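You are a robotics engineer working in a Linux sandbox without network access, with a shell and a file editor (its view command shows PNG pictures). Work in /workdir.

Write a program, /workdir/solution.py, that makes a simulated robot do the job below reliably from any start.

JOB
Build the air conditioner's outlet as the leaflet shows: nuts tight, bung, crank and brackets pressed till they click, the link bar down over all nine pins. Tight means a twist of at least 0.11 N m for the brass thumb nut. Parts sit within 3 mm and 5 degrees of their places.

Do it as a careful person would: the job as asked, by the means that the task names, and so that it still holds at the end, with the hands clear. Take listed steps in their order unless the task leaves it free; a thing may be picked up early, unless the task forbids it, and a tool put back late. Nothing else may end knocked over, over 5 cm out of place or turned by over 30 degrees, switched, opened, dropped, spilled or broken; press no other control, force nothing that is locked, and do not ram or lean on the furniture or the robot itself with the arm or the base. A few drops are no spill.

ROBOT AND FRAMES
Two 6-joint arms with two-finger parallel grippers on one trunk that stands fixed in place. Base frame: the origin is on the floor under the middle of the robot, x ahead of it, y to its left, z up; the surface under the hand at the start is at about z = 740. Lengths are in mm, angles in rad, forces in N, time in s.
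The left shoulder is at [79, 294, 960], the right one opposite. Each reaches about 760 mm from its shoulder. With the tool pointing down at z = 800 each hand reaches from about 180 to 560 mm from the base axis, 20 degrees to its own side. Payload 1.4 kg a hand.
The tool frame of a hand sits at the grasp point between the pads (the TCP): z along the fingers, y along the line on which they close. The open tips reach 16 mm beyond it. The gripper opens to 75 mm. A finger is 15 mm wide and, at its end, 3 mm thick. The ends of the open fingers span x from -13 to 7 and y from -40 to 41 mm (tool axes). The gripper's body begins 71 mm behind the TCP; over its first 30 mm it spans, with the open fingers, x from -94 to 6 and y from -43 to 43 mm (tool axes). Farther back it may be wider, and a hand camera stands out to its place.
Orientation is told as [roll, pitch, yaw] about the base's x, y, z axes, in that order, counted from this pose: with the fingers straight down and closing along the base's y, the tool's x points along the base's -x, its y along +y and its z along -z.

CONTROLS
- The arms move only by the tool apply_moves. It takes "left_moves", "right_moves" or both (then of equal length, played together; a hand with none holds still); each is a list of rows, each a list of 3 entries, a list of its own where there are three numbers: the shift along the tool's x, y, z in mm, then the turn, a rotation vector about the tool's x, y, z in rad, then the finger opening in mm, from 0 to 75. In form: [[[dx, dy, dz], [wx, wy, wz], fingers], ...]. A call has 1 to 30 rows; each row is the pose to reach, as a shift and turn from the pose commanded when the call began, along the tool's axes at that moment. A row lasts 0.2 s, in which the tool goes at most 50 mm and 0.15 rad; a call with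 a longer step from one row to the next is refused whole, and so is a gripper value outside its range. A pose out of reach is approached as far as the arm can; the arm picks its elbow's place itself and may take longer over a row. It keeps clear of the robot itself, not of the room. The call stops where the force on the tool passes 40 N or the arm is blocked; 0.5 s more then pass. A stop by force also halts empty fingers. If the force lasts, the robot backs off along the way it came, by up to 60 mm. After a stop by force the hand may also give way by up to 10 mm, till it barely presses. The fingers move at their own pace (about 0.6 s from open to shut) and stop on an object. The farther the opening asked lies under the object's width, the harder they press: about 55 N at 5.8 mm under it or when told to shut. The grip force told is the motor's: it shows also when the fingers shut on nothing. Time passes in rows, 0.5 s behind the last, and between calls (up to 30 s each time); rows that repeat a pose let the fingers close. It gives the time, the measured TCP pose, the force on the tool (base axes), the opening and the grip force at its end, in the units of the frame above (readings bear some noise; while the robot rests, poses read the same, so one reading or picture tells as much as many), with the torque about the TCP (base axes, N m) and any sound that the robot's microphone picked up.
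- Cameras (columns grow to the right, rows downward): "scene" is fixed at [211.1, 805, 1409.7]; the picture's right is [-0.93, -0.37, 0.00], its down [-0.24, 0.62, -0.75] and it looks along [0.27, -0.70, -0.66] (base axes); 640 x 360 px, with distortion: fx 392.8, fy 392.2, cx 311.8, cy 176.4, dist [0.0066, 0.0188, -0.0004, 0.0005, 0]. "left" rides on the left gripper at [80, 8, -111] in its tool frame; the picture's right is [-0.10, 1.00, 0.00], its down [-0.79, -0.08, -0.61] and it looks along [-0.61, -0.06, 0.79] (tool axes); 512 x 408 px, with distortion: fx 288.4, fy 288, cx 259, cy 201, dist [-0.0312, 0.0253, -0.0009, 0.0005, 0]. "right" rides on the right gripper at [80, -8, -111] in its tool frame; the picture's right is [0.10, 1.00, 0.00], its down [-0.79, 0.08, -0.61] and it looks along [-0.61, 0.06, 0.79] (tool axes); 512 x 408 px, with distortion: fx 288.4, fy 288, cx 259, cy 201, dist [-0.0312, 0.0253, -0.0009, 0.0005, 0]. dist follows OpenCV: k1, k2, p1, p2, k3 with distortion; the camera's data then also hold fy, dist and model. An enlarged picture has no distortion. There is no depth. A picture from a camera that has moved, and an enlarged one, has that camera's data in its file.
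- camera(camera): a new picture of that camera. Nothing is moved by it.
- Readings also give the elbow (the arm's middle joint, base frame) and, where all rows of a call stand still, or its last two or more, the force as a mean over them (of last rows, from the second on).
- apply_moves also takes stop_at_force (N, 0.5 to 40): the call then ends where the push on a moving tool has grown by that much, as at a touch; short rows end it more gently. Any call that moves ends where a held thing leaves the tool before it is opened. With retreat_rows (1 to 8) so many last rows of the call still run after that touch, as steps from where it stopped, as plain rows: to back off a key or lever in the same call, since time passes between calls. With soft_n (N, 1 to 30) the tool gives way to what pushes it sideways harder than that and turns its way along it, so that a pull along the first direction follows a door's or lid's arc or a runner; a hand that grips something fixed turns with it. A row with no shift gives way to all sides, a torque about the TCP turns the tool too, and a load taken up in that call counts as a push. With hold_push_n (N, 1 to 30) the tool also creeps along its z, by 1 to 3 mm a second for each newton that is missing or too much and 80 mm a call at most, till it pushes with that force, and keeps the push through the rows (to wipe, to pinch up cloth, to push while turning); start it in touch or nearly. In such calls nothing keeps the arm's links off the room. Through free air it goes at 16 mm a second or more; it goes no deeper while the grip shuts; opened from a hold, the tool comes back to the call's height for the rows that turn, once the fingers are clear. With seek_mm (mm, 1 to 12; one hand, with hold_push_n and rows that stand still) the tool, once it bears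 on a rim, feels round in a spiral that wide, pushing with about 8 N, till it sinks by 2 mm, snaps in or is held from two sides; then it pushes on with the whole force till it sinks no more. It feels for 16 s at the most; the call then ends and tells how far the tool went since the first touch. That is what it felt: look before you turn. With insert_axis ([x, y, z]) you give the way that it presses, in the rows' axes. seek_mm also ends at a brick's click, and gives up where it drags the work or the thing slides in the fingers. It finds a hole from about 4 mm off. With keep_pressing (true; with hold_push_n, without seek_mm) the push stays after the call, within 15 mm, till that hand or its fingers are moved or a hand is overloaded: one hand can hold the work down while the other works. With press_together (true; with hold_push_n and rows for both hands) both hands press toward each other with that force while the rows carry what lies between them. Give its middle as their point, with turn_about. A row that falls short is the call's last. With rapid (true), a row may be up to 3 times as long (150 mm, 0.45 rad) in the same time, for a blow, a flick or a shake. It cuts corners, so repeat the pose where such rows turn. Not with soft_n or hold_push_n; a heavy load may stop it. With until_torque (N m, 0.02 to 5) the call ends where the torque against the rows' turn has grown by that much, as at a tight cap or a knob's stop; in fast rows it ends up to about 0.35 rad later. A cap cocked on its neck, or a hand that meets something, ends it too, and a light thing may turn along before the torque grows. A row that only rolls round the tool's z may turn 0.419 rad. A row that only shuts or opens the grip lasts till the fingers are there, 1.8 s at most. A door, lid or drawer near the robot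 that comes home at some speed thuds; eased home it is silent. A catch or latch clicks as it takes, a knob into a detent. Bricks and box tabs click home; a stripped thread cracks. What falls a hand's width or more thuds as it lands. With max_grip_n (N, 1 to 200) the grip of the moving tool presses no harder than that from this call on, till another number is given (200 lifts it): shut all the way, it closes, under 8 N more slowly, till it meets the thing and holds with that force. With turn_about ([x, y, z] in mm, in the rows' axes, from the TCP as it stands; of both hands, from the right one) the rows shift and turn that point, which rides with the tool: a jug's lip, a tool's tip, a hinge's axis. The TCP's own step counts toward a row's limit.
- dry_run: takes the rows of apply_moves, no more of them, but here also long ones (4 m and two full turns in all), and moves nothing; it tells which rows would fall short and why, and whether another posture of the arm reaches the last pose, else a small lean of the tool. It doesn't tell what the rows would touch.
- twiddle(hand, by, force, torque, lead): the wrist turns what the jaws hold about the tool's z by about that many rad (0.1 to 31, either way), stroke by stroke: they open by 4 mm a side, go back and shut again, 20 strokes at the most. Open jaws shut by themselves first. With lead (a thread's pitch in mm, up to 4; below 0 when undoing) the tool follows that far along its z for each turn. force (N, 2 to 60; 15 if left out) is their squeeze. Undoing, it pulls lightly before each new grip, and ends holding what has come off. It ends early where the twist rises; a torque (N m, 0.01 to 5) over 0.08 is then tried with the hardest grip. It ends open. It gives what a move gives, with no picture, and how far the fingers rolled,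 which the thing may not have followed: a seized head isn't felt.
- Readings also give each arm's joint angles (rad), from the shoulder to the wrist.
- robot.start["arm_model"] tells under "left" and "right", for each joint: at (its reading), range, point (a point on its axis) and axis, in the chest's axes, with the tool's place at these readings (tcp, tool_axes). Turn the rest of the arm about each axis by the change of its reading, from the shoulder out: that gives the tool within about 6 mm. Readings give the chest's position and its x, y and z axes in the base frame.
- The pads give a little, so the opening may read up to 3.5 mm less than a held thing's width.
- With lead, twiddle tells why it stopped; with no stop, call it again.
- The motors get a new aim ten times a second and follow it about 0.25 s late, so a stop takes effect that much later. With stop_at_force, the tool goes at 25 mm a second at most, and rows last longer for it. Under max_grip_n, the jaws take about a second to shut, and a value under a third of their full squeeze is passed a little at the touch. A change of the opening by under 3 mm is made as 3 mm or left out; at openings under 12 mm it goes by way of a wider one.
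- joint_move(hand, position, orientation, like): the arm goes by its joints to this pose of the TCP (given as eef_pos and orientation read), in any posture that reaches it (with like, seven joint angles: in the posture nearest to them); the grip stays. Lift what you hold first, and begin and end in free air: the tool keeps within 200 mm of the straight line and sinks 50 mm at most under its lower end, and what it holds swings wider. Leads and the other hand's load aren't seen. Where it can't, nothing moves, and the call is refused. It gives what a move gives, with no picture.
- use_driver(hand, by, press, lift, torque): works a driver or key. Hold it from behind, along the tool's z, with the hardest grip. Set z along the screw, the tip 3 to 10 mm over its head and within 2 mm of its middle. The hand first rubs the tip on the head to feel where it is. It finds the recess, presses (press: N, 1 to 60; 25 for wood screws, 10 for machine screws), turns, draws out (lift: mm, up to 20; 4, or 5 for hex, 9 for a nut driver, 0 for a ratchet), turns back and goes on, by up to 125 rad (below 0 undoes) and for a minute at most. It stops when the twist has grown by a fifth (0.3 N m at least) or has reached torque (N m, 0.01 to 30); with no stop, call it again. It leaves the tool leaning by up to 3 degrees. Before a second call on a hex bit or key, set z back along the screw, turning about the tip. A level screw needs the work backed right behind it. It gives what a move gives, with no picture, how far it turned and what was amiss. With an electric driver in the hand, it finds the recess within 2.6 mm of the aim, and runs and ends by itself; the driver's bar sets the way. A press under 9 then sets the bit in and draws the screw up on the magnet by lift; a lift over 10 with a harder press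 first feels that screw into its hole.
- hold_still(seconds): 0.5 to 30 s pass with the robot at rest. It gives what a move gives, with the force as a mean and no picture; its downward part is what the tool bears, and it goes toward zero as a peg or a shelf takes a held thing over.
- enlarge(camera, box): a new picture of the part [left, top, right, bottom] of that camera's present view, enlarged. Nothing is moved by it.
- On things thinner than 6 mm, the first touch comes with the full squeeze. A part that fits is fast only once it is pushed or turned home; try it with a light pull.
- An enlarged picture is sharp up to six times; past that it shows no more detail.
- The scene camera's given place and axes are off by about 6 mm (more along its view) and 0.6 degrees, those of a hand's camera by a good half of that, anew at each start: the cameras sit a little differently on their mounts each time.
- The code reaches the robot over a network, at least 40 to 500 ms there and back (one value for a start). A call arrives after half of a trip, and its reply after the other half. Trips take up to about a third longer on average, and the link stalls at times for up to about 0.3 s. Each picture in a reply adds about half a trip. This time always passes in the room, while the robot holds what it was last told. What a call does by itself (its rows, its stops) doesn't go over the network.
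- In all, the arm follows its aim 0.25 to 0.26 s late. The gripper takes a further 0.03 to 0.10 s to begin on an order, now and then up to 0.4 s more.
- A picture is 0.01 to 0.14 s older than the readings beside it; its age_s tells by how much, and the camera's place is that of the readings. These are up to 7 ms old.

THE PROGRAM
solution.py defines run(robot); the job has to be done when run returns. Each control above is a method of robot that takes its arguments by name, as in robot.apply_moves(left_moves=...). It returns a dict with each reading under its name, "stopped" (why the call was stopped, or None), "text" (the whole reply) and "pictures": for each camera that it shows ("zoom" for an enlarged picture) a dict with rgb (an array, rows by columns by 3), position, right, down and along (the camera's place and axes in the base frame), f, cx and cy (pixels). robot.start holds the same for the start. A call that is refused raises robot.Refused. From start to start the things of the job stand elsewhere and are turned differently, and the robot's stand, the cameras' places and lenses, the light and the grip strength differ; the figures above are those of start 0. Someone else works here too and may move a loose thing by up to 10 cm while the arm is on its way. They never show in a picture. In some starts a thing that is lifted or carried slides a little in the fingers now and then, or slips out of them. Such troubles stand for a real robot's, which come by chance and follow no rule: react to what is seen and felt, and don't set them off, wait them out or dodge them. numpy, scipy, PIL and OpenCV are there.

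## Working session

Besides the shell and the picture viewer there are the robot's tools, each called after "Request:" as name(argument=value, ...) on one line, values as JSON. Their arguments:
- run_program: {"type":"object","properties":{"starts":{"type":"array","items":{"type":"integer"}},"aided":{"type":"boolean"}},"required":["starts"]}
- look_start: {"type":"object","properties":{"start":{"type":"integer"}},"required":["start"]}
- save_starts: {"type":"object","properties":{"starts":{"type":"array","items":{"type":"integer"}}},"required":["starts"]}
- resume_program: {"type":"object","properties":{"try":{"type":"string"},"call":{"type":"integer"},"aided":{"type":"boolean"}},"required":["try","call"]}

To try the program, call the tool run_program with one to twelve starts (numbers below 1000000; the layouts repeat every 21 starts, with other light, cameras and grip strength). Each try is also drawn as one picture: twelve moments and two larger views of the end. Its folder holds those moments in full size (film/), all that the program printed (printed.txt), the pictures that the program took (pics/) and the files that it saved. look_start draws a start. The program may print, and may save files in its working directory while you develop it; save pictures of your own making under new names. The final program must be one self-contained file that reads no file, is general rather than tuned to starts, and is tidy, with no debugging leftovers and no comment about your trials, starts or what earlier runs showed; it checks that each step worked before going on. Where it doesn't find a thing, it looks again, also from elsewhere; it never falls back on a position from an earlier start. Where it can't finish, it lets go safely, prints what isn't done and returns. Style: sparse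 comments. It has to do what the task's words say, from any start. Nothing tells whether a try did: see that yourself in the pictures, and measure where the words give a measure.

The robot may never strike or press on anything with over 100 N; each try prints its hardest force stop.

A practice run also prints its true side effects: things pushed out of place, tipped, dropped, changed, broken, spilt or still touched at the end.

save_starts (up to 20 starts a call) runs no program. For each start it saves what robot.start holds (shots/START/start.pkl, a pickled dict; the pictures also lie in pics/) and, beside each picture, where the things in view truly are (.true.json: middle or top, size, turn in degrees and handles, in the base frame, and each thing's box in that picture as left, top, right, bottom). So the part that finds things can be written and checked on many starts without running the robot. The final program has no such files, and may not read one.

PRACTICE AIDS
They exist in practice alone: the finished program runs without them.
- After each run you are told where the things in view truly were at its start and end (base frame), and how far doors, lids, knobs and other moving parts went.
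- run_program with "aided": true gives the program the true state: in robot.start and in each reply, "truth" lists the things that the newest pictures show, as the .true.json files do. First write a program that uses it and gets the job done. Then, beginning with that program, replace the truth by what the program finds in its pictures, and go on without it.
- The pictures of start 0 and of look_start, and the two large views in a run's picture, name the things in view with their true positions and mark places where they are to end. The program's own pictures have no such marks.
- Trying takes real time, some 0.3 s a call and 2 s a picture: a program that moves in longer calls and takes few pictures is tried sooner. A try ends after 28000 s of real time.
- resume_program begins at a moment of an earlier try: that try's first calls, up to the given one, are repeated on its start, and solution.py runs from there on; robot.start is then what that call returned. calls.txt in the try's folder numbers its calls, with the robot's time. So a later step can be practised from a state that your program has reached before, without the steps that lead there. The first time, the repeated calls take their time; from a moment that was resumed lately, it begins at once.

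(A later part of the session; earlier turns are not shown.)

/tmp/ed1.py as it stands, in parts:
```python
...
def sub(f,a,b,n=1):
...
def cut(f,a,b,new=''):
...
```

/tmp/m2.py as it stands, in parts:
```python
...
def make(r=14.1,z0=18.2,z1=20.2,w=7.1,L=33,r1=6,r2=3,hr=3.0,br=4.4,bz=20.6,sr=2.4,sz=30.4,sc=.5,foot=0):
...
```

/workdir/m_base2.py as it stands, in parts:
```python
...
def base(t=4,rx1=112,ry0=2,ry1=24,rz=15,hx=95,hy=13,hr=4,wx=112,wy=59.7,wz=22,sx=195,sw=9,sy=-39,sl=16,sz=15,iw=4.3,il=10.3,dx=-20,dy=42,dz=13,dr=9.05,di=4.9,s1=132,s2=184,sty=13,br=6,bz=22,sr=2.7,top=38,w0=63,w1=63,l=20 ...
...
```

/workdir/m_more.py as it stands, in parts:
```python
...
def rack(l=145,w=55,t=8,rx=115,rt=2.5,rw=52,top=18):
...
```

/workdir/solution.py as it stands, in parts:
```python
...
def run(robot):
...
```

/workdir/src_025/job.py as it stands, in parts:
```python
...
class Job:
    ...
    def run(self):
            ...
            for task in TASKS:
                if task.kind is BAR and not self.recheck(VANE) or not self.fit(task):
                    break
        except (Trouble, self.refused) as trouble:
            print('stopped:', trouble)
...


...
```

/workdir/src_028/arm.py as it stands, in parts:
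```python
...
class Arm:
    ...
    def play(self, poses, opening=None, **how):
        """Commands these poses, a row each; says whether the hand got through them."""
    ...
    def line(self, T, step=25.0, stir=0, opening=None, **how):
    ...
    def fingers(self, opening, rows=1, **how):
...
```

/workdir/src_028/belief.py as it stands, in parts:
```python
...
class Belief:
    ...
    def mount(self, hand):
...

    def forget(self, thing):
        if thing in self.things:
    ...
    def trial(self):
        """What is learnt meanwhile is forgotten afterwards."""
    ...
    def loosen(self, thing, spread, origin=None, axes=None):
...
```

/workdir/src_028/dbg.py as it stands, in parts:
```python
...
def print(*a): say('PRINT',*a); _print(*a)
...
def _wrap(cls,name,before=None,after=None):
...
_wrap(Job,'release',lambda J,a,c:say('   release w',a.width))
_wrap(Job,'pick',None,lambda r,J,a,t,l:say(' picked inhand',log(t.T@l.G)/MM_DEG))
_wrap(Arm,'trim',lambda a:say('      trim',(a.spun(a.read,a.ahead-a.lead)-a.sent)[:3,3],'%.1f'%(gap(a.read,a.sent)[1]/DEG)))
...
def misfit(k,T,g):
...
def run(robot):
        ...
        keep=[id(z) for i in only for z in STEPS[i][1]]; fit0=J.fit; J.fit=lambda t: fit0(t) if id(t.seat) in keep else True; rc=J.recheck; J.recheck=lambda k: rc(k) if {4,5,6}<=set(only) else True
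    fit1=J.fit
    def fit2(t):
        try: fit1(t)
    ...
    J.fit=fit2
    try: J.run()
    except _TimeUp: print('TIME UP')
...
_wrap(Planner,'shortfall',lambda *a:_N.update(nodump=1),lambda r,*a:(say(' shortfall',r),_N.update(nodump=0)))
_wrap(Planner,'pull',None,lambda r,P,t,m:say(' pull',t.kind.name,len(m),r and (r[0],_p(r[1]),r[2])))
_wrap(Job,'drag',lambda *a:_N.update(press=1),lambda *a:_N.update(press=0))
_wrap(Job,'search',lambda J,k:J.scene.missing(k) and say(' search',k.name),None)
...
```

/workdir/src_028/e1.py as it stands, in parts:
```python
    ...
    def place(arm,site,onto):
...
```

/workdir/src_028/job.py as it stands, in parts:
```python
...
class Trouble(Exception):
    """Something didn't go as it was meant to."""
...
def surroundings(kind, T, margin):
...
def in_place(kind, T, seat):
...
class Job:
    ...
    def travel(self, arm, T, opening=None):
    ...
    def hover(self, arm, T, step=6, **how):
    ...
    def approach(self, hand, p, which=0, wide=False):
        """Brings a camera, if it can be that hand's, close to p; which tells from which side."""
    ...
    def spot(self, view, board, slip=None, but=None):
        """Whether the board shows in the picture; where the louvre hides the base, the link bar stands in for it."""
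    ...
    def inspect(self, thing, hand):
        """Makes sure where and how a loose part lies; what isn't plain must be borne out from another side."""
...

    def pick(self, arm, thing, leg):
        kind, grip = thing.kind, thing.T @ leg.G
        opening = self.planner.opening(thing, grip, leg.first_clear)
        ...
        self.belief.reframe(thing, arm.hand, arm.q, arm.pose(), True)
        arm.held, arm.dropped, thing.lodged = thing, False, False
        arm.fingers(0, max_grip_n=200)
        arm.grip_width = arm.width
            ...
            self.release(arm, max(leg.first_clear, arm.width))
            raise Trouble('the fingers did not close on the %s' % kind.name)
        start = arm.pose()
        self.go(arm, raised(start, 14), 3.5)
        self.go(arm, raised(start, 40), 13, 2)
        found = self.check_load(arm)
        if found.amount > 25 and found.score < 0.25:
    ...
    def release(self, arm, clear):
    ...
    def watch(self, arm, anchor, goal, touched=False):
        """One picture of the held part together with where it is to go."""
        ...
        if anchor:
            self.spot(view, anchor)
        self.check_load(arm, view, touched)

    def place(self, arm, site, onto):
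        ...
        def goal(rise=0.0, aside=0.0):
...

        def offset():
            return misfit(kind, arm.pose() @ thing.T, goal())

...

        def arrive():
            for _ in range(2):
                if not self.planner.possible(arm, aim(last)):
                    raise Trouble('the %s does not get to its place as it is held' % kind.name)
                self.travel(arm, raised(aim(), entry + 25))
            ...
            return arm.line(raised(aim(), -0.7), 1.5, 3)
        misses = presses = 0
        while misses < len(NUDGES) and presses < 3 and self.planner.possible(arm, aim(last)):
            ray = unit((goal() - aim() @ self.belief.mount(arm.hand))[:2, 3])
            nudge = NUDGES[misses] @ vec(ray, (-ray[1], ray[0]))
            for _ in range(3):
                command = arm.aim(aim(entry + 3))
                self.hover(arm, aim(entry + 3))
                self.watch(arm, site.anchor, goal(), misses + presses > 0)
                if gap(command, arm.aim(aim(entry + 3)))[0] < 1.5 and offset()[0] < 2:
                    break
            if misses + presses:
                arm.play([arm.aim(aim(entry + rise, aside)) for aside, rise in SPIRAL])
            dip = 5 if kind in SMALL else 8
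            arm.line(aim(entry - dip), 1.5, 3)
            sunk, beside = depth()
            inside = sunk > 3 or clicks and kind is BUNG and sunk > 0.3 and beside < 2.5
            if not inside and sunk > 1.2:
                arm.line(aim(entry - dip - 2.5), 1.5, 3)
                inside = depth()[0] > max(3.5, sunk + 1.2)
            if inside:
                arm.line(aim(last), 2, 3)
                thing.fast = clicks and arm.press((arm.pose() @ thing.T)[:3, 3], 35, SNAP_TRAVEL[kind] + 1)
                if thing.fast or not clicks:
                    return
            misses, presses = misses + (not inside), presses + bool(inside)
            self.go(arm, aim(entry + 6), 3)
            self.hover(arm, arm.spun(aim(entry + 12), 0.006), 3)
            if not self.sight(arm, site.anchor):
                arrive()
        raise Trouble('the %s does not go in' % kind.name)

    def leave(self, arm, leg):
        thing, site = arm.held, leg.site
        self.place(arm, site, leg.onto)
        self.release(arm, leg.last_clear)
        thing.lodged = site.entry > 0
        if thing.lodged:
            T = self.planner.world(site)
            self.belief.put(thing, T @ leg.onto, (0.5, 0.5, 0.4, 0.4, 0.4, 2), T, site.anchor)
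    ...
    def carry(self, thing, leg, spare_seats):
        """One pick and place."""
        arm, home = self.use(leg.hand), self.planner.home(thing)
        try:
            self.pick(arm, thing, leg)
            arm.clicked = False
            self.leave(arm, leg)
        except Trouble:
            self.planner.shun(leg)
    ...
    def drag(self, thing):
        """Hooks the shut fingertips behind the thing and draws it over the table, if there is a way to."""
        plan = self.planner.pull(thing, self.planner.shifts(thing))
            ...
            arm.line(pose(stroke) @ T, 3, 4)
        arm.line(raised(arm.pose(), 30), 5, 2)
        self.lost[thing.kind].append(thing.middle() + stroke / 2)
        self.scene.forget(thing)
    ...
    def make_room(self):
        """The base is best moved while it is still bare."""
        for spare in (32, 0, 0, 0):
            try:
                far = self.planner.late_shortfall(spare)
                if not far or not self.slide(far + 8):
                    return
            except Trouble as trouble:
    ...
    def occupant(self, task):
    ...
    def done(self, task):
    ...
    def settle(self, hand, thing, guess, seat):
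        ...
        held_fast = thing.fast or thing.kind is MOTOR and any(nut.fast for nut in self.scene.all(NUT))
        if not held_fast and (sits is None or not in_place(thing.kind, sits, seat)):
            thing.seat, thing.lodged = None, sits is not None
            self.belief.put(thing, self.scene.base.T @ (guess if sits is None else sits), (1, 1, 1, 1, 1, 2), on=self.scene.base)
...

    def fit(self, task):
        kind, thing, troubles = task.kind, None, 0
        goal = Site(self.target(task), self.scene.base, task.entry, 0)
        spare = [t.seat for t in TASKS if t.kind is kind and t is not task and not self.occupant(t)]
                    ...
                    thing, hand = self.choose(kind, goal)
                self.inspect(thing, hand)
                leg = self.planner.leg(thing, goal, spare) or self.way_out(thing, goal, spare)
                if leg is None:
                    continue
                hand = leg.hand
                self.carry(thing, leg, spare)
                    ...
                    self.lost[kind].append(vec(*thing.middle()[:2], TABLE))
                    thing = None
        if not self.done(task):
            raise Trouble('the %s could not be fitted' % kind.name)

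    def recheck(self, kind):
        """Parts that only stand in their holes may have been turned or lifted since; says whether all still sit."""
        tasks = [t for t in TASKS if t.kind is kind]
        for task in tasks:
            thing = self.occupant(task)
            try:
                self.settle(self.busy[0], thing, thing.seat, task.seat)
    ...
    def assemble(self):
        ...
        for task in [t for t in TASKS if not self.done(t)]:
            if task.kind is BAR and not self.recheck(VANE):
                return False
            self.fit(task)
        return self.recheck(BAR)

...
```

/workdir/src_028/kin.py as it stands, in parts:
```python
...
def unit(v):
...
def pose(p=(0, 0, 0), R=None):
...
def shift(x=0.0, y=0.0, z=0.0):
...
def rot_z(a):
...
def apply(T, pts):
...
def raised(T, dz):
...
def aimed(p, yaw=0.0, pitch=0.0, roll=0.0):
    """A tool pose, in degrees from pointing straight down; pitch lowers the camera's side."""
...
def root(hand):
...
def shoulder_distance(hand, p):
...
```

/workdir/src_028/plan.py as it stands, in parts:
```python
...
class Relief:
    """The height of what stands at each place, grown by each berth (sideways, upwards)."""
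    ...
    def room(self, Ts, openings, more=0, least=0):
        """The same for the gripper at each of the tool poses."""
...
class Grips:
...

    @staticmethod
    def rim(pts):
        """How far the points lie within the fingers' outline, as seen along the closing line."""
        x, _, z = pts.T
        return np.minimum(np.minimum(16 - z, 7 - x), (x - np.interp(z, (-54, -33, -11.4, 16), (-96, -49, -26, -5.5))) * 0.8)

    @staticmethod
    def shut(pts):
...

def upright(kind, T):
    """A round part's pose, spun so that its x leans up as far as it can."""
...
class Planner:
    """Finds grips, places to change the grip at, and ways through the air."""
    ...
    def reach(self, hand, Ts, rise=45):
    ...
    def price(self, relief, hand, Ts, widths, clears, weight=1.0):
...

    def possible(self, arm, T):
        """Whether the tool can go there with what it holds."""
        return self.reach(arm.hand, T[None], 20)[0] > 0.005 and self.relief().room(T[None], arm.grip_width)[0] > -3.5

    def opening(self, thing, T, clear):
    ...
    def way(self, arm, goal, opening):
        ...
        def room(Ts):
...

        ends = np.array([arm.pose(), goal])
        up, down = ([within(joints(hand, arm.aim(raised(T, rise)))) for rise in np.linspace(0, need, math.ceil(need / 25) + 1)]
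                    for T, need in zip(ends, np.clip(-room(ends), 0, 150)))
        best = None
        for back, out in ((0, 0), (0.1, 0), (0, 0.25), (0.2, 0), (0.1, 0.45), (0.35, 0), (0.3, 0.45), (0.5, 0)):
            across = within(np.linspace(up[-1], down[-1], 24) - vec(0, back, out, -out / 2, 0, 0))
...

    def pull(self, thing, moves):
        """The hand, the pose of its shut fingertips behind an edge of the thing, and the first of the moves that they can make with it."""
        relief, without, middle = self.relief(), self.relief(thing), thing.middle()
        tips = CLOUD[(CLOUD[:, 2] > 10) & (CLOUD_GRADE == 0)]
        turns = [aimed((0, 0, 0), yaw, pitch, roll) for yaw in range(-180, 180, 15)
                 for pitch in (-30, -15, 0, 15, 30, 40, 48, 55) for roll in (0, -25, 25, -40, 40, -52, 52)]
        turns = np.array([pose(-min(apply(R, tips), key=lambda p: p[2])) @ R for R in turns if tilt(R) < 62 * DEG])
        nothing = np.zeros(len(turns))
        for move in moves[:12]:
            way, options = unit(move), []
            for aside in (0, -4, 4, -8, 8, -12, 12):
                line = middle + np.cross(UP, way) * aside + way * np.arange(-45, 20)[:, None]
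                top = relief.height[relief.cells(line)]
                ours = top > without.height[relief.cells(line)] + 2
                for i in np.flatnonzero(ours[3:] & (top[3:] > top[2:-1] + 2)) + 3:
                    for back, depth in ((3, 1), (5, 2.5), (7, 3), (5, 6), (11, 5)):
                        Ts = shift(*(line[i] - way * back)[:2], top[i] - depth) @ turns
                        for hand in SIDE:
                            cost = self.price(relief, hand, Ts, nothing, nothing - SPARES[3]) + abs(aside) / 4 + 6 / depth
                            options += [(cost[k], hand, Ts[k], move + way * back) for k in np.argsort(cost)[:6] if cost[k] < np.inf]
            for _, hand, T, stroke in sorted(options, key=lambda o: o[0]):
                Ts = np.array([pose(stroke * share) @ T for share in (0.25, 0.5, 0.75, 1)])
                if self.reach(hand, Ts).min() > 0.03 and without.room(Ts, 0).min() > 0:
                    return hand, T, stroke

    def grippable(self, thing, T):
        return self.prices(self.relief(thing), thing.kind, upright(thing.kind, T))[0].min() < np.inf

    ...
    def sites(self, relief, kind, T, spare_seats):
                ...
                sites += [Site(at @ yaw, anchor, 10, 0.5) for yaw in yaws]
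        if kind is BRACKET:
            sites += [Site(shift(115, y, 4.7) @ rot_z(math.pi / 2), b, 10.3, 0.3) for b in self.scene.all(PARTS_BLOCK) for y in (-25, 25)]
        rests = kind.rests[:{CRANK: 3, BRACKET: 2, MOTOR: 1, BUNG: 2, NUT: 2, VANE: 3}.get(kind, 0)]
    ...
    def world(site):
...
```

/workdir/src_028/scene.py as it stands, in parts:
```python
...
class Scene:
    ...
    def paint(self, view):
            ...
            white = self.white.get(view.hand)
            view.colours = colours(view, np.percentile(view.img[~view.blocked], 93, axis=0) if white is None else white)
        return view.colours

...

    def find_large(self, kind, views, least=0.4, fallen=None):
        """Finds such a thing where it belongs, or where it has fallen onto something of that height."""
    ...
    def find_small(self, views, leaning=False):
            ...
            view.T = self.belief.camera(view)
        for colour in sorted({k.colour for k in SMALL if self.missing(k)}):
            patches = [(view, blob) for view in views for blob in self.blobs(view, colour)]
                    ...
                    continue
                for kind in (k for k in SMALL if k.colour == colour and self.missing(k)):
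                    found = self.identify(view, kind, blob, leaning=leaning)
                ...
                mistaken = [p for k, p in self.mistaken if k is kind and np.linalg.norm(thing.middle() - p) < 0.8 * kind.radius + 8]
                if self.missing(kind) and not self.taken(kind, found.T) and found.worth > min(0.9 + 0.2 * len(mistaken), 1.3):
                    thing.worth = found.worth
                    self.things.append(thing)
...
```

```bash
cd /workdir && cat /tmp/ed1.py; cat t_w.py; cat t_why.py | head -20; cat src/e2.py; ls runs/028_start66/nogrip* runs/0*/nogrip* | sort -u | tr '\n' ' '; sed -n '/^def aimed/,/^def /p;/^def tilt/,/^def /p;/^def slack/,/^def /p' src/kin.py
```

```text
import re
def sub(f,a,b,n=1):
    p=f'/workdir/src/{f}.py'; s=open(p).read(); assert s.count(a)>=1,(f,a); assert n==0 or s.count(a)==n,(f,a,s.count(a)); open(p,'w').write(s.replace(a,b))
def cut(f,a,b,new=''):
    p=f'/workdir/src/{f}.py'; s=open(p).read(); i=s.index(a); j=s.index(b,i); open(p,'w').write(s[:i]+new+s[j:])
from t_why import *
def one(f):
    S,t,g=dump('runs/'+f+'.pkl'); P=Planner(S); P.grips=GR.get; T=upright(t.kind,t.T); t0=time.time()
    m=P.shifts(t); r=P.pull(t,m)
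    tip=r and min(apply(r[1],CLOUD[CLOUD[:,2]>10]),key=lambda p:p[2])
    return f'{f} {t.kind.name} {t.middle().round()} {len(m)} moves {time.time()-t0:.0f}s '+('NONE' if r is None else '%s t%.0f tip %s local %s %s'%(r[0],tilt(r[1]),(tip-t.middle()).round(),apply(inv(t.T),tip).round(),r[2].round()))
if __name__=='__main__':
    from multiprocessing import Pool
    cv2.setNumThreads(1)
    for r in Pool(2).imap(one,'025_start7/nogrip1002 025_start7/nogrip865 025_start7/nogrip943 026_start45/nogrip1097 026_start45/nogrip1149 026_start59/nogrip415 026_start62/nogrip971 027_start3/nogrip110 027_start0/nogrip85 025_start4/nogrip1162 026_start45/nogrip1458 026_start57/nogrip997'.split()): print(r,flush=True)
from t_plan import *
K={k.name:k for k in KINDS}
def dump(f):
    x,things,bare,strange,outline,goal=pickle.load(open(f,'rb')); B=Belief(startof(runof(0))); B.x=x; S=Scene(B); S.bare,S.strange,S.outline=bare,strange,outline
    for n,T,seat,it in things:
        t=Thing(K[n],T); t.seat=seat; S.things.append(t)
        if it: thing=t
        if seat is None and (it or t.kind not in SMALL): B.put(t,T,(1,)*6)
    S.base=S.all(BASE)[0]; return S,thing,goal
def why(P,t,T):
    rel=P.relief(t); g=P.grips(t.kind); like=likenesses(t.kind); out=[]
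    for hand in SIDE:
        if shoulder_distance(hand,T[:3,3])>800: continue
        Ts,cl,w=[],[],[]
        for Sm in like:
            c=g.clear(T@Sm); k=c<np.inf; Ts+=list(T@Sm@g.G[k]); cl+=list(c[k]); w+=list(g.width[k])
        Ts,cl,w=map(np.array,(Ts,cl,w))
        if not len(Ts): out.append('noclear'); continue
        e=P.reach(hand,Ts); r=np.minimum(rel.room(Ts,cl+4.5),rel.room(Ts,w)); a=P.allowed(hand,Ts,cl+14)
        out.append('%s r%.0f n%d reach%d room%d both%d allowed%d bestroom%.1f bestease%.2f'%(hand[0],shoulder_distance(hand,T[:3,3]),len(Ts),(e>.045).sum(),(r>0).sum(),((e>.045)&(r>0)).sum(),((e>.045)&(r>0)&a).sum(),r[e>.045].max(initial=-99),e[r>0].max(initial=-9)))

def EXPERIMENT(J,mode):
    _N['limit']=330
    rng=np.random.default_rng(int(abs(J.arms['left'].read[0,3])*10))
    choose0=J.choose
    def choose(kind,goal):
        L=[t for t in J.scene.loose(kind) if t.T[2,2]<.9]
        return (L[0],nearest_hand(L[0].middle())) if L and kind is VANE else choose0(kind,goal)
    J.choose=choose
    def lie():
        J.use(None); J.survey(True); J.make_room()
        if 'B' in mode:
            for task in [t for t in TASKS if t.kind is BRACKET]:
                try: J.fit(task)
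                except Trouble as e: print('GAVE UP',e)
        for task in [t for t in TASKS if t.kind is VANE][:3]:
            try:
                goal=Site(task.seat,J.scene.base,task.entry,0)
                t,hand=choose0(VANE,goal); J.inspect(t,hand); leg=J.planner.leg(t,goal); arm=J.use(leg.hand); p0=t.middle(); J.pick(arm,t,leg)
                rel=J.planner.relief(); best=None
                for _ in range(3000):
                    p=p0+rng.normal(size=3)*(70,70,0); fl=float(rel.height[rel.cells(p)])
                    if fl>TABLE+16 or J.scene.inside(p)<70: continue
                    T=shift(*p[:2],fl+3)@rot_z(rng.uniform(0,6.3))@VANE.set_down(rot_y(rng.choice([-1,1])*35*DEG))
                    if rel.height[rel.cells(p+level(np.vstack([circle(r,16) for r in (15,30,45)]),0))].max()>fl+(16 if 'R' in mode else 1): continue
                    A=(T@inv(t.T))[None]
                    if J.planner.reach(arm.hand,A)[0]>.1 and rel.room(A,30,1)[0]>0 and A[0,2,2]<-.6 and J.planner.allowed(arm.hand,A,30)[0]: best=A[0]; break
                J.travel(arm,raised(best,30)); J.go(arm,best,8,2); J.release(arm,12); J.scene.forget(t); J.lost[VANE].append(vec(*p[:2],TABLE)); say('LAID',p,fl)
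                J.search(VANE); say('FOUND',[_p(t.T) for t in J.scene.loose(VANE) if t.T[2,2]<.9])
                J.fit(task)
            except Trouble as e: print('GAVE UP',e)
        J.use(None)
    J.run=lie
runs/024_start20/nogrip54.pkl runs/024_start20/nogrip57.pkl runs/024_start20/nogrip60.pkl runs/024_start20/nogrip63.pkl runs/024_start20/nogrip66.pkl runs/024_start20/nogrip69.pkl runs/024_start26/nogrip891.pkl runs/024_start26/nogrip897.pkl runs/024_start29/nogrip260.pkl runs/024_start29/nogrip264.pkl runs/024_start29/nogrip268.pkl runs/024_start29/nogrip272.pkl runs/024_start29/nogrip276.pkl runs/024_start29/nogrip280.pkl runs/024_start33/nogrip371.pkl runs/024_start33/nogrip374.pkl runs/024_start33/nogrip377.pkl runs/024_start33/nogrip380.pkl runs/024_start33/nogrip383.pkl runs/024_start37/nogrip728.pkl runs/024_start37/nogrip731.pkl runs/024_start37/nogrip734.pkl runs/025_start11/nogrip444.pkl runs/025_start11/nogrip457.pkl runs/025_start14/nogrip527.pkl runs/025_start14/nogrip908.pkl runs/025_start17/nogrip60.pkl runs/025_start17/nogrip70.pkl runs/025_start19/nogrip1041.pkl runs/025_start19/nogrip54.pkl runs/025_start19/nogrip70.pkl runs/025_start2/nogrip1026.pkl runs/025_start2/nogrip108.pkl runs/025_start2/nogrip1080.pkl runs/025_start2/nogrip1134.pkl runs/025_start2/nogrip1188.pkl runs/025_start2/nogrip1242.pkl runs/025_start2/nogrip1296.pkl runs/025_start2/nogrip162.pkl runs/025_start2/nogrip216.pkl runs/025_start2/nogrip270.pkl runs/025_start2/nogrip324.pkl runs/025_start2/nogrip378.pkl runs/025_start2/nogrip432.pkl runs/025_start2/nogrip486.pkl runs/025_start2/nogrip54.pkl runs/025_start2/nogrip540.pkl runs/025_start2/nogrip594.pkl runs/025_start2/nogrip648.pkl runs/025_start2/nogrip702.pkl runs/025_start2/nogrip756.pkl runs/025_start2/nogrip810.pkl runs/025_start2/nogrip864.pkl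 runs/025_start2/nogrip918.pkl runs/025_start2/nogrip972.pkl runs/025_start4/nogrip1162.pkl runs/025_start4/nogrip1169.pkl runs/025_start4/nogrip1222.pkl runs/025_start4/nogrip1276.pkl runs/025_start4/nogrip1330.pkl runs/025_start4/nogrip1384.pkl runs/025_start4/nogrip1438.pkl runs/025_start4/nogrip1492.pkl runs/025_start4/nogrip1581.pkl runs/025_start4/nogrip1669.pkl runs/025_start7/nogrip1002.pkl runs/025_start7/nogrip1021.pkl runs/025_start7/nogrip1044.pkl runs/025_start7/nogrip1068.pkl runs/025_start7/nogrip1087.pkl runs/025_start7/nogrip1101.pkl runs/025_start7/nogrip1127.pkl runs/025_start7/nogrip1343.pkl runs/025_start7/nogrip1424.pkl runs/025_start7/nogrip1433.pkl runs/025_start7/nogrip1442.pkl runs/025_start7/nogrip1451.pkl runs/025_start7/nogrip1460.pkl runs/025_start7/nogrip1469.pkl runs/025_start7/nogrip865.pkl runs/025_start7/nogrip898.pkl runs/025_start7/nogrip943.pkl runs/025_start7/nogrip983.pkl runs/026_start45/nogrip1097.pkl runs/026_start45/nogrip1113.pkl runs/026_start45/nogrip1134.pkl runs/026_start45/nogrip1149.pkl runs/026_start45/nogrip1164.pkl runs/026_start45/nogrip1179.pkl runs/026_start45/nogrip1458.pkl runs/026_start45/nogrip1469.pkl runs/026_start45/nogrip1480.pkl runs/026_start45/nogrip1491.pkl runs/026_start45/nogrip1502.pkl runs/026_start45/nogrip1513.pkl runs/026_start45/nogrip1524.pkl runs/026_start45/nogrip1535.pkl runs/026_start45/nogrip1546.pkl runs/026_start45/nogrip1557.pkl runs/026_start45/nogrip1568.pkl runs/026_start45/nogrip1579.pkl runs/026_start45/nogrip1590.pkl runs/026_start45/nogrip1601.pkl runs/026_start45/nogrip1611.pkl runs/026_start45/nogrip1622.pkl runs/026_start45/nogrip1633.pkl runs/026_start45/nogrip1644.pkl runs/026_start45/nogrip1655.pkl runs/026_start45/nogrip1666.pkl runs/026_start45/nogrip1677.pkl runs/026_start45/nogrip1688.pkl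 runs/026_start49/nogrip1254.pkl runs/026_start49/nogrip1265.pkl runs/026_start49/nogrip1276.pkl runs/026_start49/nogrip1287.pkl runs/026_start49/nogrip1298.pkl runs/026_start49/nogrip1309.pkl runs/026_start49/nogrip1320.pkl runs/026_start49/nogrip1331.pkl runs/026_start49/nogrip1342.pkl runs/026_start49/nogrip1353.pkl runs/026_start49/nogrip1364.pkl runs/026_start49/nogrip1375.pkl runs/026_start49/nogrip1386.pkl runs/026_start49/nogrip1397.pkl runs/026_start49/nogrip1408.pkl runs/026_start49/nogrip1419.pkl runs/026_start49/nogrip1430.pkl runs/026_start49/nogrip1441.pkl runs/026_start49/nogrip1452.pkl runs/026_start49/nogrip1463.pkl runs/026_start49/nogrip1474.pkl runs/026_start49/nogrip1485.pkl runs/026_start57/nogrip997.pkl runs/026_start59/nogrip415.pkl runs/026_start62/nogrip1004.pkl runs/026_start62/nogrip1011.pkl runs/026_start62/nogrip1018.pkl runs/026_start62/nogrip1025.pkl runs/026_start62/nogrip1032.pkl runs/026_start62/nogrip1039.pkl runs/026_start62/nogrip971.pkl runs/026_start62/nogrip983.pkl runs/026_start62/nogrip990.pkl runs/026_start62/nogrip997.pkl runs/027_start0/nogrip113.pkl runs/027_start0/nogrip141.pkl runs/027_start0/nogrip170.pkl runs/027_start0/nogrip200.pkl runs/027_start0/nogrip228.pkl runs/027_start0/nogrip251.pkl runs/027_start0/nogrip85.pkl runs/027_start1/nogrip240.pkl runs/027_start1/nogrip246.pkl runs/027_start1/nogrip252.pkl runs/027_start1/nogrip258.pkl runs/027_start1/nogrip264.pkl runs/027_start1/nogrip270.pkl runs/027_start1/nogrip276.pkl runs/027_start1/nogrip282.pkl runs/027_start1/nogrip288.pkl runs/027_start1/nogrip294.pkl runs/027_start2/nogrip404.pkl runs/027_start2/nogrip416.pkl runs/027_start2/nogrip428.pkl runs/027_start2/nogrip440.pkl runs/027_start2/nogrip452.pkl runs/027_start2/nogrip464.pkl runs/027_start2/nogrip473.pkl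 runs/027_start2/nogrip485.pkl runs/027_start2/nogrip497.pkl runs/027_start2/nogrip534.pkl runs/027_start2/nogrip548.pkl runs/027_start2/nogrip562.pkl runs/027_start2/nogrip576.pkl runs/027_start2/nogrip590.pkl runs/027_start2/nogrip604.pkl runs/027_start2/nogrip618.pkl runs/027_start2/nogrip632.pkl runs/027_start2/nogrip646.pkl runs/027_start2/nogrip684.pkl runs/027_start2/nogrip698.pkl runs/027_start3/nogrip110.pkl runs/027_start3/nogrip132.pkl runs/028_start66/nogrip1071.pkl runs/028_start66/nogrip1087.pkl runs/028_start66/nogrip1103.pkl runs/028_start66/nogrip1106.pkl runs/028_start66/nogrip1109.pkl runs/028_start66/nogrip1112.pkl runs/028_start66/nogrip1115.pkl runs/028_start66/nogrip1118.pkl runs/028_start66/nogrip1121.pkl runs/028_start66/nogrip1124.pkl runs/028_start66/nogrip1127.pkl runs/028_start68/nogrip1674.pkl runs/028_start68/nogrip1693.pkl runs/028_start68/nogrip1705.pkl runs/028_start68/nogrip1713.pkl runs/028_start68/nogrip1721.pkl runs/028_start68/nogrip1919.pkl runs/028_start68/nogrip1996.pkl runs/028_start74/nogrip477.pkl def tilt(T):
    return math.acos(min(abs(T[2, 2]), 1))


DOWN = rot_y(math.pi)


def aimed(p, yaw=0.0, pitch=0.0, roll=0.0):
def aimed(p, yaw=0.0, pitch=0.0, roll=0.0):
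    """A tool pose, in degrees from pointing straight down; pitch lowers the camera's side."""
    return pose(p) @ rot_z(yaw * DEG) @ rot_y(-pitch * DEG) @ rot_x(roll * DEG) @ DOWN


# ---------------------------------------------------------------- kinematics

Q_LOW = vec(-2.58, -1.536, 0.24, -1.536, -1.536, -2.059)
Q_HIGH = vec(2.58, 2.059, 3.054, 1.536, 1.536, 2.059)
UPPER, FORE, BEND = 264.0, math.hypot(245, 60), math.atan2(60, 245)
# Stretched farther than this, the arm's friction reads as a large force.
LEAST_BEND = 0.29


def root(hand):
def slack(q):
    """How far (rad) a posture is from the nearest joint limit or the stretched arm."""
    room = np.minimum(q - Q_LOW, Q_HIGH - q)
    room[..., 2] = np.minimum(1.8 * (math.cos(LEAST_BEND) - np.cos(q[..., 2] - BEND)), Q_HIGH[2] - q[..., 2])
    return room.min(-1)


def read_joints(hand, reply):
```

```bash
cd /workdir && cat > /tmp/e31.py <<'E'
exec(open('/tmp/ed1.py').read())
# ---- plan
sub('plan','''    def possible(self, arm, T):
        """Whether the tool can go there with what it holds."""
        return self.reach(arm.hand, T[None], 20)[0] > 0.005 and self.relief().room(T[None], arm.grip_width)[0] > -3.5
''','''    def possible(self, arm, T, give):
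        """Whether the tool can go there with what it holds, or stops short by no more than give."""
        return self.reach(arm.hand, T[None], 20)[0] > 0.005 and self.relief().room(T[None], arm.grip_width)[0] > -give
''')
sub('plan','''        ends = np.array([arm.pose(), goal])
''','''        ends = np.array([arm.pose(), goal])
        if gap(*ends)[0] > 45:
            # A long way leads over anything that may stand there unseen.
            relief.maps[4] = np.maximum(relief.maps[4], TABLE + 80)
''')
cut('plan','    def pull(self, thing, moves):','    def grippable(','''    def pull(self, thing, moves):
        """The hand, the opening, a pose in which a fingertip bears on the thing, and the first of the moves that it can make."""
        relief, own = self.relief(thing), Relief([(thing.kind.shape, thing.T, 0)], floor=0)
        pts, (turns, openings) = apply(thing.T, thing.kind.shape.points), fingertip_poses()
        middle, steps = vec(*pts.mean(0)[:2], pts[:, 2].max()), np.arange(-8, 9) * 2.5
        spots = np.array([shift(x, y) for x in steps for y in steps])
        options = []
        for hand in SIDE:
            near = middle + 8 * unit((root(hand) - middle) * (1, 1, 0))
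            cost = self.price(relief, hand, pose(near) @ turns, openings, openings - SPARES[3])
            for k in [k for k in np.argsort(cost)[:40] if cost[k] < np.inf]:
                Ts, widths = pose(middle) @ spots @ turns[k], np.full(len(spots), openings[k])
                touch = np.float32(-own.room(Ts, widths) - BERTHS[0][1]).reshape(len(steps), -1)
                sink = np.minimum(touch - cv2.erode(touch, np.ones((3, 3))), 20).ravel()
                Ts[:, 2, 3] += touch.ravel()
                good = (sink < 2.5) & (touch.ravel() > -5)
                Ts, widths = Ts[good], widths[good]
                total = self.price(relief, hand, Ts, widths, widths - SPARES[3], 0.5)
                total += np.linalg.norm(spots[good, :2, 3], axis=1) / 5 + sink[good] / 3
                options += [(total[i], hand, Ts[i], openings[k]) for i in np.argsort(total)[:3] if total[i] < np.inf]
        for move in moves[:12]:
            for _, hand, T, opening in sorted(options, key=lambda o: o[0]):
                Ts = np.array([pose(move * share) @ T for share in (0, 0.25, 0.5, 0.75, 1)])
                if self.reach(hand, Ts).min() > 0.03 and relief.room(Ts, opening).min() > 1.5:
                    return hand, opening, T, move

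''')
sub('plan','''def upright(kind, T):''','''def fingertip_poses():
    """Tool poses that bring the lowest point of the fingertips to the origin, and the opening in each."""
    rows = []
    for yaw, pitch, (roll, opening), side in itertools.product(range(-180, 180, 15), (-30, -15, 0, 15, 30, 40, 48, 55),
                                                               ((3, 0), (25, 0), (40, 0), (52, 0), (58, 30), (65, 30)), (1, -1)):
        R = aimed((0, 0, 0), yaw, pitch, roll * side)
        tips = apply(R, (CLOUD + np.outer(CLOUD_SIDE, (0, opening / 2, 0)))[CLOUD[:, 2] > 10])
        rows += [(pose(-tips[tips[:, 2].argmin()]) @ R, opening)] * (tilt(R) < 70 * DEG)
    return map(np.array, zip(*rows))


def upright(kind, T):''')
sub('plan','''        if kind is BRACKET:
            sites +=''','''        if kind is BAR and tilt(T) < 5 * DEG and T[2, 3] < TABLE + 25:
            sites.append(Site(T @ rot_z(math.pi), None, 0, 1.0))
        if kind is BRACKET:
            sites +=''')
# ---- scene
sub('scene','''    def forget(self, thing):''','''    def wanted(self, kind):
        """Dark patches may pass for vanes, so a few more than there are can be taken in."""
        return len(self.all(kind)) < kind.count + 3 * (kind is VANE and bool(self.loose(kind)))

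    def forget(self, thing):''')
sub('scene','''            view.colours = colours(view, np.percentile(view.img[~view.blocked], 93, axis=0) if white is None else white)
''','''            white = np.percentile(view.img[~view.blocked], 93, axis=0) if white is None else white
            view.colours = colours(view, white)
            if not view.load and not any(self.missing(k) for k in KINDS if k.colour == PALE):
                # A vane that mirrors the light is as grey as a pale thing in the shade.
                grey = (view.colours == PALE) & ((view.img / white).max(2) < 0.43) & self.telling(view, PALE)
                for other in [t for t in self.standing() if t.kind.colour == PALE]:
                    grey &= ~silhouette(other.kind.shape.solids, view, other.T, view.f[0] / 25)
                view.colours[grey] = DARK
''')
sub('scene','''    def find_large(self, kind, views''','''    def sort_out(self, view, bar):
        """Holes and knobs repeat along the link bar, so only a picture of its end tells how it lies."""
        spread = (5, 2, 1, 0.5, 0.3, 0.5)

        def worth(T):
            with self.belief.trial():
                self.belief.put(bar, T, spread, T)
                found = self.weigh(view, bar)
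                shown, blue = (mask & ~view.blocked for mask in (silhouette(BAR.shape.solids, view, found.T), view.colours == BLUE))
            return found.worth + (shown & blue).sum() / max((shown | blue).sum(), 1)

        poses = [bar.T @ shift(x) @ flip for flip in (np.eye(4), rot_z(math.pi)) for x in (0, -20, 20, -40, 40)]
        worths = np.array([worth(T) for T in poses])
        if worths.max() > max(worths[0] + 0.04, 1.0):
            self.belief.put(bar, poses[worths.argmax()], spread, bar.T)
        self.see(view, bar, 0.7)

    def find_large(self, kind, views''')
sub('scene','''for k in SMALL if self.missing(k)}):''','''for k in SMALL if self.wanted(k)}):''')
sub('scene','''if k.colour == colour and self.missing(k)):''','''if k.colour == colour and self.wanted(k)):''')
sub('scene','''                if self.missing(kind) and not self.taken(kind, found.T) and found.worth > min(0.9 + 0.2 * len(mistaken), 1.3):
''','''                apart = all(np.linalg.norm((thing.middle() - t.middle())[:2]) > 35 for t in self.all(kind))
                least = min(0.9 + 0.2 * len(mistaken), 1.3) if self.missing(kind) else 1.25 + 0.2 * len(mistaken) if apart else np.inf
                if self.wanted(kind) and not self.taken(kind, found.T) and found.worth > least:
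''')
# ---- job
sub('job','''    def pick(self, arm, thing, leg):
''','''    def grasp(self, arm, thing, leg):
''')
sub('job','''        arm.held, arm.dropped, thing.lodged = thing, False, False
''','''        arm.held, arm.dropped, arm.clicked, thing.lodged = thing, False, False, False
''')
sub('job','''            raise Trouble('the fingers did not close on the %s' % kind.name)
        start = arm.pose()
''','''            raise Trouble('the fingers did not close on the %s' % kind.name)

    def lift(self, arm, leg):
        start, kind = arm.pose(), arm.held.kind
''')
sub('job','''            self.spot(view, anchor)
        self.check_load''','''            self.spot(view, anchor, (2, 2, 0, 0, 0, 0.5))
        self.check_load''')
cut('job','''        def offset():
            return misfit(kind, arm.pose() @ thing.T, goal())''','''        def arrive():''','''        def possible():
            return self.planner.possible(arm, aim(0 if clicks else last, -nudge), 1.3 if clicks else 3.5)

        def depth():
            """How far the part has gone in, and how it lies beside the hole."""
            with self.belief.trial():
                self.belief.loosen(site.anchor, (2, 2, 3, 1, 1, 1), goal()[:3, 3])
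                self.watch(arm, site.anchor, goal(), True)
                T = arm.pose() @ thing.T
                return entry - misfit(kind, T, goal())[1], (T - goal())[:2, 3] + nudge

''')
sub('job','''                if not self.planner.possible(arm, aim(last)):
''','''                if not possible():
''')
cut('job','''        misses = presses = 0
''','''            self.go(arm, aim(entry + 6), 3)''','''        presses = 0
        for tries, (along, aside) in enumerate(NUDGES):
            if presses == 3 or not possible():
                break
            ray = unit((goal() - aim() @ self.belief.mount(arm.hand))[:2, 3])
            across = vec(-ray[1], ray[0])
            nudge = (0.5 - along if kind is BUNG else along) * ray + aside * across
            for _ in range(3):
                command = arm.aim(aim(entry + 3))
                self.hover(arm, aim(entry + 3))
                self.watch(arm, site.anchor, goal(), tries > 0)
                if gap(command, arm.aim(aim(entry + 3)))[0] < 1.5 and misfit(kind, arm.pose() @ thing.T, goal())[0] < 2:
                    break
            if tries:
                arm.play([arm.aim(aim(entry + rise, aside)) for aside, rise in SPIRAL])
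            dip = 5 if kind in SMALL else 8
            arm.line(aim(entry - dip), 1.5, 3)
            sunk, beside = depth()
            # The bung only enters its hole under a push, so it must be seen to stand right over it.
            centred = np.linalg.norm(beside - nudge) < 2.5 and abs(beside @ across) < 0.5 + 0.15 * tries
            inside = sunk > 3 or clicks and kind is BUNG and sunk > 0.3 and centred
            if not inside and sunk > 1.2:
                arm.line(aim(entry - dip - 2.5), 1.5, 3)
                inside = depth()[0] > max(3.5, sunk + 1.2)
            if inside:
                arm.line(aim(last), 2, 3)
                # The link bar swings the vanes with it, so it is brought to the middle.
                for _ in range(3 * (kind is BAR)):
                    lengthwise = goal()[:2, 0]
                    off = depth()[1] @ lengthwise
                    if not 0.4 < abs(off) < 3:
                        break
                    nudge = nudge - off * lengthwise
                    arm.line(aim(last), 2, 5)
                if not clicks or self.press(arm) or depth()[0] > 3.2:
                    return
                presses += 1
''')
sub('job','''    def leave(self, arm, leg):''','''    @staticmethod
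    def press(arm):
        thing = arm.held
        thing.fast = arm.press((arm.pose() @ thing.T)[:3, 3], 35, SNAP_TRAVEL[thing.kind] + 1)
        return thing.fast

    def leave(self, arm, leg):''')
sub('job','''        """One pick and place."""
        arm, home = self.use(leg.hand), self.planner.home(thing)
        try:
            self.pick(arm, thing, leg)
            arm.clicked = False
            self.leave(arm, leg)
''','''        """One pick and place; a part that sticks half way in is not lifted but pressed again."""
        arm, home = self.use(leg.hand), self.planner.home(thing)
        x, y, z = (thing.T - self.planner.world(leg.site))[:3, 3]
        sticks = thing.kind in CLICKING and leg.site.anchor is self.scene.base and math.hypot(x, y) < 3 and z < leg.site.entry - 2.5
        try:
            self.grasp(arm, thing, leg)
            if sticks:
                self.press(arm)
                self.release(arm, leg.first_clear)
            else:
                self.lift(arm, leg)
                self.leave(arm, leg)
''')
cut('job','''        """Hooks the shut fingertips''','''        arm.line(raised(arm.pose(), 30), 5, 2)
        self.lost''','''        """Sets a fingertip on the thing and draws it over the table, if there is a way to."""
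        plan = self.planner.pull(thing, self.planner.shifts(thing))
        if plan is None:
            return False
        hand, opening, T, stroke = plan
        arm, touch = self.use(hand), inv(thing.T) @ T
        arm.fingers(opening)
        self.travel(arm, raised(T, 25))
        for rise in (10, 3):
            self.scene.see(arm.look(surroundings(thing.kind, thing.T, 15), 4), thing)
            self.hover(arm, raised(thing.T @ touch, rise))
        T = raised(thing.T @ touch, -6)
        if arm.line(T, 2, 4):
            arm.line(pose(stroke) @ T, 3, 4)
''')
sub('job','''        """The base is best moved while it is still bare."""
        for spare in (32, 0, 0, 0):
            try:
                far = self.planner.late_shortfall(spare)
                if not far or not self.slide(far + 8):
''','''        """The base is best moved while it is still bare; the rack that it pushes along must stay near its place."""
        nearest = max((rack.T[0, 3] + RACK.high[1] + BASE.high[1] - 40 for rack in self.scene.all(RACK)), default=0)
        for spare in (32, 0, 0, 0):
            try:
                far = min(self.planner.late_shortfall(spare) + 8, self.scene.base.T[0, 3] - nearest)
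                if far <= 8 or not self.slide(far):
''')
sub('job','''        if not held_fast and (sits is None or not in_place(thing.kind, sits, seat)):
''','''        if not held_fast and (sits is None or thing.kind in CLICKING or not in_place(thing.kind, sits, seat)):
''')
sub('job','''    def fit(self, task):
''','''    def fit(self, task):
        """Brings the task's part into its place; says False if the vanes must be seen to first."""
''')
sub('job','''                self.inspect(thing, hand)
                leg =''','''                self.inspect(thing, hand)
                if kind is BAR:
                    end = min(apply(thing.T, [(-150, 0, 5), (150, 0, 5)]), key=lambda p: shoulder_distance(hand, p))
                    self.scene.sort_out(self.approach(hand, end).look(), thing)
                leg =''')
sub('job','''                    thing = None
        if not self.done(task):
            raise Trouble('the %s could not be fitted' % kind.name)
''','''                    thing = None
                if kind is BAR and not (thing and thing.lodged) and not self.recheck(VANE):
                    return False
        if not self.done(task):
            raise Trouble('the %s could not be fitted' % kind.name)
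        if all(self.occupant(t) for t in TASKS if t.kind is kind):
            for other in self.scene.loose(kind):
                self.scene.forget(other)
        return True
''')
sub('job','''            if task.kind is BAR and not self.recheck(VANE):
                return False
            self.fit(task)
''','''            if task.kind is BAR and not self.recheck(VANE) or not self.fit(task):
                return False
''')
# ---- dbg
sub('dbg',"_wrap(Job,'pick',None,lambda r,J,a,t,l:say(' picked inhand',log(t.T@l.G)/MM_DEG))","_wrap(Job,'lift',None,lambda r,J,a,l:say(' picked inhand',log(a.held.T@l.G)/MM_DEG))\n_wrap(Scene,'sort_out',lambda S,v,t:say(' sort_out',_p(t.T)),lambda r,S,v,t:say(' sorted',_p(t.T)))")
sub('dbg',"r and (r[0],_p(r[1]),r[2])))\n_wrap(Job,'drag'","r and (r[0],r[1],_p(r[2]),r[3])))\n_wrap(Job,'drag'")
cut('dbg',"    fit1=J.fit\n","    try: J.run()")
sub('e2',"J.pick(arm,t,leg)","J.grasp(arm,t,leg); J.lift(arm,leg)")
E
python /tmp/e31.py && cat > t_w.py <<'E'
from t_why import *
def one(f):
    S,t,g=dump('runs/'+f+'.pkl'); P=Planner(S); P.grips=GR.get; T=upright(t.kind,t.T); t0=time.time()
    m=P.shifts(t); t1=time.time(); r=P.pull(t,m)
    tip=r and min(apply(r[2],(CLOUD+np.outer(CLOUD_SIDE,(0,r[1]/2,0)))[CLOUD[:,2]>10]),key=lambda p:p[2])
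    return f'{f} {t.kind.name} {t.middle().round()} {len(m)} moves {time.time()-t1:.0f}s '+('NONE' if r is None else '%s o%d t%.0f tip %s local %s %s ease %.2f'%(r[0],r[1],tilt(r[2])/DEG,(tip-t.middle()).round(),apply(inv(t.T),tip).round(),r[3].round(),P.reach(r[0],r[2][None])[0]))
if __name__=='__main__':
    from multiprocessing import Pool
    cv2.setNumThreads(1)
    for r in Pool(2).imap(one,'028_start66/nogrip1071 028_start66/nogrip1087 028_start66/nogrip1103 025_start7/nogrip1002 025_start7/nogrip865 025_start7/nogrip943 026_start45/nogrip1097 026_start45/nogrip1149 026_start59/nogrip415 026_start62/nogrip971 027_start3/nogrip110 027_start0/nogrip85 025_start4/nogrip1162 026_start45/nogrip1458 026_start57/nogrip997'.split()): print(r,flush=True)
E
head -5 t_plan.py; python t_w.py
```

```text
from off import *
def scene(s):
    B=Belief(startof(runof(s))); S=Scene(B); K={k.name:k for k in KINDS}
    for n,T in pickle.load(open(f'v/scene{s}.pkl','rb')):
        if n in K: t=Thing(K[n],T); S.things.append(t); B.put(t,T,(1,)*6)
028_start66/nogrip1071 bracket [ 777. -376.  746.] 13 moves 2s right o30 t3393 tip [1. 0. 6.] local [ 6.  0. 18.] [-80.   0.   0.] ease 0.10
028_start66/nogrip1087 bracket [ 779. -396.  746.] 12 moves 2s right o30 t3393 tip [1. 1. 6.] local [ 6.  0. 18.] [-80.   0.   0.] ease 0.14
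028_start66/nogrip1103 bracket [ 782. -406.  746.] 11 moves 2s right o30 t3323 tip [1. 1. 6.] local [ 6.  0. 18.] [-80.   0.   0.] ease 0.15
025_start7/nogrip1002 vane [663. -32. 745.] 4 moves 1s right o0 t2637 tip [-5. 16. 11.] local [-9.  0. 15.] [ -0. -50.   0.] ease 0.10
025_start7/nogrip865 vane [659.   6. 747.] 4 moves 1s left o0 t2637 tip [ 0. 21. 12.] local [-9.  1. 11.] [ 0. 50.  0.] ease 0.13
025_start7/nogrip943 vane [658. -10. 747.] 4 moves 1s right o0 t3098 tip [ 0. 15.  8.] local [-6.  2. 18.] [ -0. -50.   0.] ease 0.21
026_start45/nogrip1097 bracket [ 779. -377.  746.] 13 moves 2s right o30 t3393 tip [1. 0. 6.] local [ 6.  0. 18.] [-69. -40.   0.] ease 0.19
026_start45/nogrip1149 bracket [ 754. -394.  746.] 12 moves 3s right o0 t3098 tip [1. 0. 6.] local [ 6.  0. 18.] [-69.  40.   0.] ease 0.18
026_start59/nogrip415 nut [717. -82. 747.] 15 moves 2s right o0 t2292 tip [0. 0. 7.] local [-0. -0. 14.] [-50.   0.   0.] ease 0.20
026_start62/nogrip971 vane [660. 306. 748.] 7 moves 1s left o0 t2297 tip [-20.  -3.  10.] local [-9.  3. 14.] [ 0. 50.  0.] ease 0.49
027_start3/nogrip110 bracket [ 780. -382.  746.] 12 moves 2s right o30 t3323 tip [1. 0. 6.] local [ 6.  0. 18.] [-80.   0.   0.] ease 0.20
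027_start0/nogrip85 vane [757. 226. 746.] 14 moves 1s left o30 t3323 tip [ -4. -13.   8.] local [ 5. 10. 25.] [-80.   0.   0.] ease 0.28
025_start4/nogrip1162 louvre [418. -75. 764.] 30 moves 6s right o0 t172 tip [-0. -0.  4.] local [-0. -0.  9.] [-25.   0.   0.] ease 0.27
026_start45/nogrip1458 louvre [515. -34. 771.] 36 moves 6s right o0 t172 tip [-0.  0.  4.] local [-0. -0.  9.] [-25.   0.   0.] ease 0.19
026_start57/nogrip997 link bar [370.  94. 764.] 29 moves 3s left o0 t172 tip [0. 8. 1.] local [-8.  0.  6.] [-12.  22.   0.] ease 0.63
```

```bash
cd /workdir && ./mk.sh "" && (timeout 560 python mock.py 2 "[0,3,4,6]" > /tmp/m2.log 2>&1 & timeout 560 python mock.py 11 "[0,1,4,5,6]" > /tmp/m11.log 2>&1; wait); tail -3 /tmp/m2.log /tmp/m11.log; for s in 2 11; do grep -n "PRINT\|Error\|sort\|carry link\|haul\|END" /tmp/mock$s/out.txt | cut -c1-160 | head -14; done
```

```text
54:  79 c51  haul 113.89808494234603 ('right', '[ 652.4 -187.9  764.1] y-178 t35', np.float64(18.0))
208: 288 c176 PRINT again: the bung does not go in
295: 403 c244 PRINT again: the bung does not go in
382: 518 c312 PRINT again: the bung does not go in
469: 634 c380 PRINT again: the bung does not go in
576: 761 c470 PRINT again: the bung does not go in
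618: 794 c500 PRINT again: the bung does not sit in its place
651: 820 c526 PRINT again: the bung does not sit in its place
659: 823 c529 PRINT again: no grip reaches the bung and its place
666: 825 c532 PRINT again: no grip reaches the bung and its place
667: 825 c532 PRINT stopped: the bung could not be fitted
668: 825 c532 PRINT not done: bung
669: 825 c532 PRINT not done: motor
670: 825 c532 PRINT not done: nut
101: 131 c88 PRINT again: the bung does not sit in its place
126: 152 c110 PRINT again: the bung does not sit in its place
173: 184 c144 PRINT again: the bung does not sit in its place
197: 202 c165 PRINT again: the bung does not sit in its place
267: 271 c224 PRINT again: the bung does not sit in its place
291: 290 c245 PRINT again: the bung does not sit in its place
338: 324 c281 PRINT again: the bung does not sit in its place
362: 343 c302 PRINT again: the bung does not sit in its place
432: 411 c361 PRINT again: the bung does not sit in its place
433: 411 c361 PRINT stopped: the bung could not be fitted
434: 411 c361 PRINT not done: bung
435: 411 c361 PRINT not done: motor
436: 411 c361 PRINT not done: nut
437: 411 c361 PRINT not done: nuttail: option used in invalid context -- 3
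```

```bash
cd /workdir && grep -n "snap\|clicked\|press\|pick" mock.py | cut -c1-220; sed -n 70,101p /tmp/mock11/out.txt | grep -v trim | cut -c1-140
```

```text
2:import sys,os,pickle
17:        s.rng=np.random.default_rng(START); st=pickle.load(open(f'/workdir/shots/{START%21}/start.pkl','rb')); K={k.name:k for k in KINDS}
61:                    if pen>4 and t.kind in CLICKING and s.seat(t) is not None and not hasattr(t,'up'): t.up=0; extra='\nheard: snap'
 114 c72     v34 see base 0.62/106 s0 [-0.  -0.1 -0.1 -0.   0.  -0. ] 
 114 c72     v34 held bung 1.00/27 s0 [ 0.2  0.  -0.2  0.   0.1 -0. ] 
 114 c72      at [-0.2  0.4 32.6] [-0.  0.  0.] F [0. 0. 0.]
 117 c74     v35 see base 0.57/78 s1 [ 0.1  0.  -0.3  0.   0.  -0. ] BAD
 117 c74     v35 held bung 1.00/28 s0 [ 0.1  0.  -0.2 -0.   0.1  0. ] 
 117 c74      at [-0.  -0.1 10.5] [-0.1  0.  -0. ] F [0. 0. 0.]
 117 c74    misfit [ 0.1 10.5]
 119 c76     v36 see base 0.57/74 s0 [ 0.1  0.  -0.4 -0.1 -0.2 -0. ] BAD
 119 c76     v36 held bung 1.00/29 s2 [ 0.1  0.  -0.7 -0.1  0.1 -0. ] 
 119 c76      at [0.1 0.3 3.4] [ 0.2 -0.   0. ] F [0.  0.  7.7]
 119 c76    misfit [0.4 3.4]
 122 c78     ! l F [0. 0. 0.] M [0, 0, 0] z771.5 w 15.407019364547695
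 123 c79     ! l F [ 0.   0.  45.7] M [0, 0, 0] z766.6 w 15.407019364547695
 123 c80     ! l F [0. 0. 0.] M [0, 0, 0] z776.7 w 15.407019364547695
 123 c81     v37 see base 0.57/71 s0 [ 0.1  0.  -0.4 -0.1 -0.2 -0. ] BAD
 123 c81     v37 held bung 1.00/29 s0 [-0.  0. -0. -0. -0. -0.] 
 123 c81      at [-0.4 -0.5  4.1] [-0.3 -0.1  0. ] F [0. 0. 0.]
 123 c81    misfit [0.6 4.1]
 123 c81  placed F [0. 0. 0.]
 123 c81    release w 15.407019364547695
 127 c84     v38 see base 0.73/129 s0 [ 0.1  0.1  0.1  0.  -0.  -0. ] 
 127 c85     v39 see base 0.57/78 s0 [-0.1 -0.  -0.2  0.   0.  -0. ] BAD
 127 c85     v39 see bung 1.00/49 s2 [-0.4 -0.2  4.4 -0.4 -0.1  0. ] 
 127 c85  measure bung [-20.2  41.7   8.6] [  0.1  -0.3 135. ] ray [ 2.8 -0.   9.6] base [469.1  50. ] -91.6
 127 c85    misfit [0.4 3. ]
 131 c87     v40 see base 0.68/231 s1 [ 0.1  0.1 -0.6 -0.   0.1  0. ] 
 131 c88     v41 see base 0.69/137 s0 [ 0.  -0.  -0.1 -0.   0.   0. ] 
 131 c88     v41 see bung 0.87/50 s2 [-0.4 -0.   4.4 -0.2 -0.3 -0. ] 
 131 c88  measure bung [-19.8  42.2   9.2] [  0.2  -0.2 135. ] ray [-1.9 -5.8  7.9] base [469.7  50.1] -91.6
 131 c88 PRINT again: the bung does not sit in its place
```

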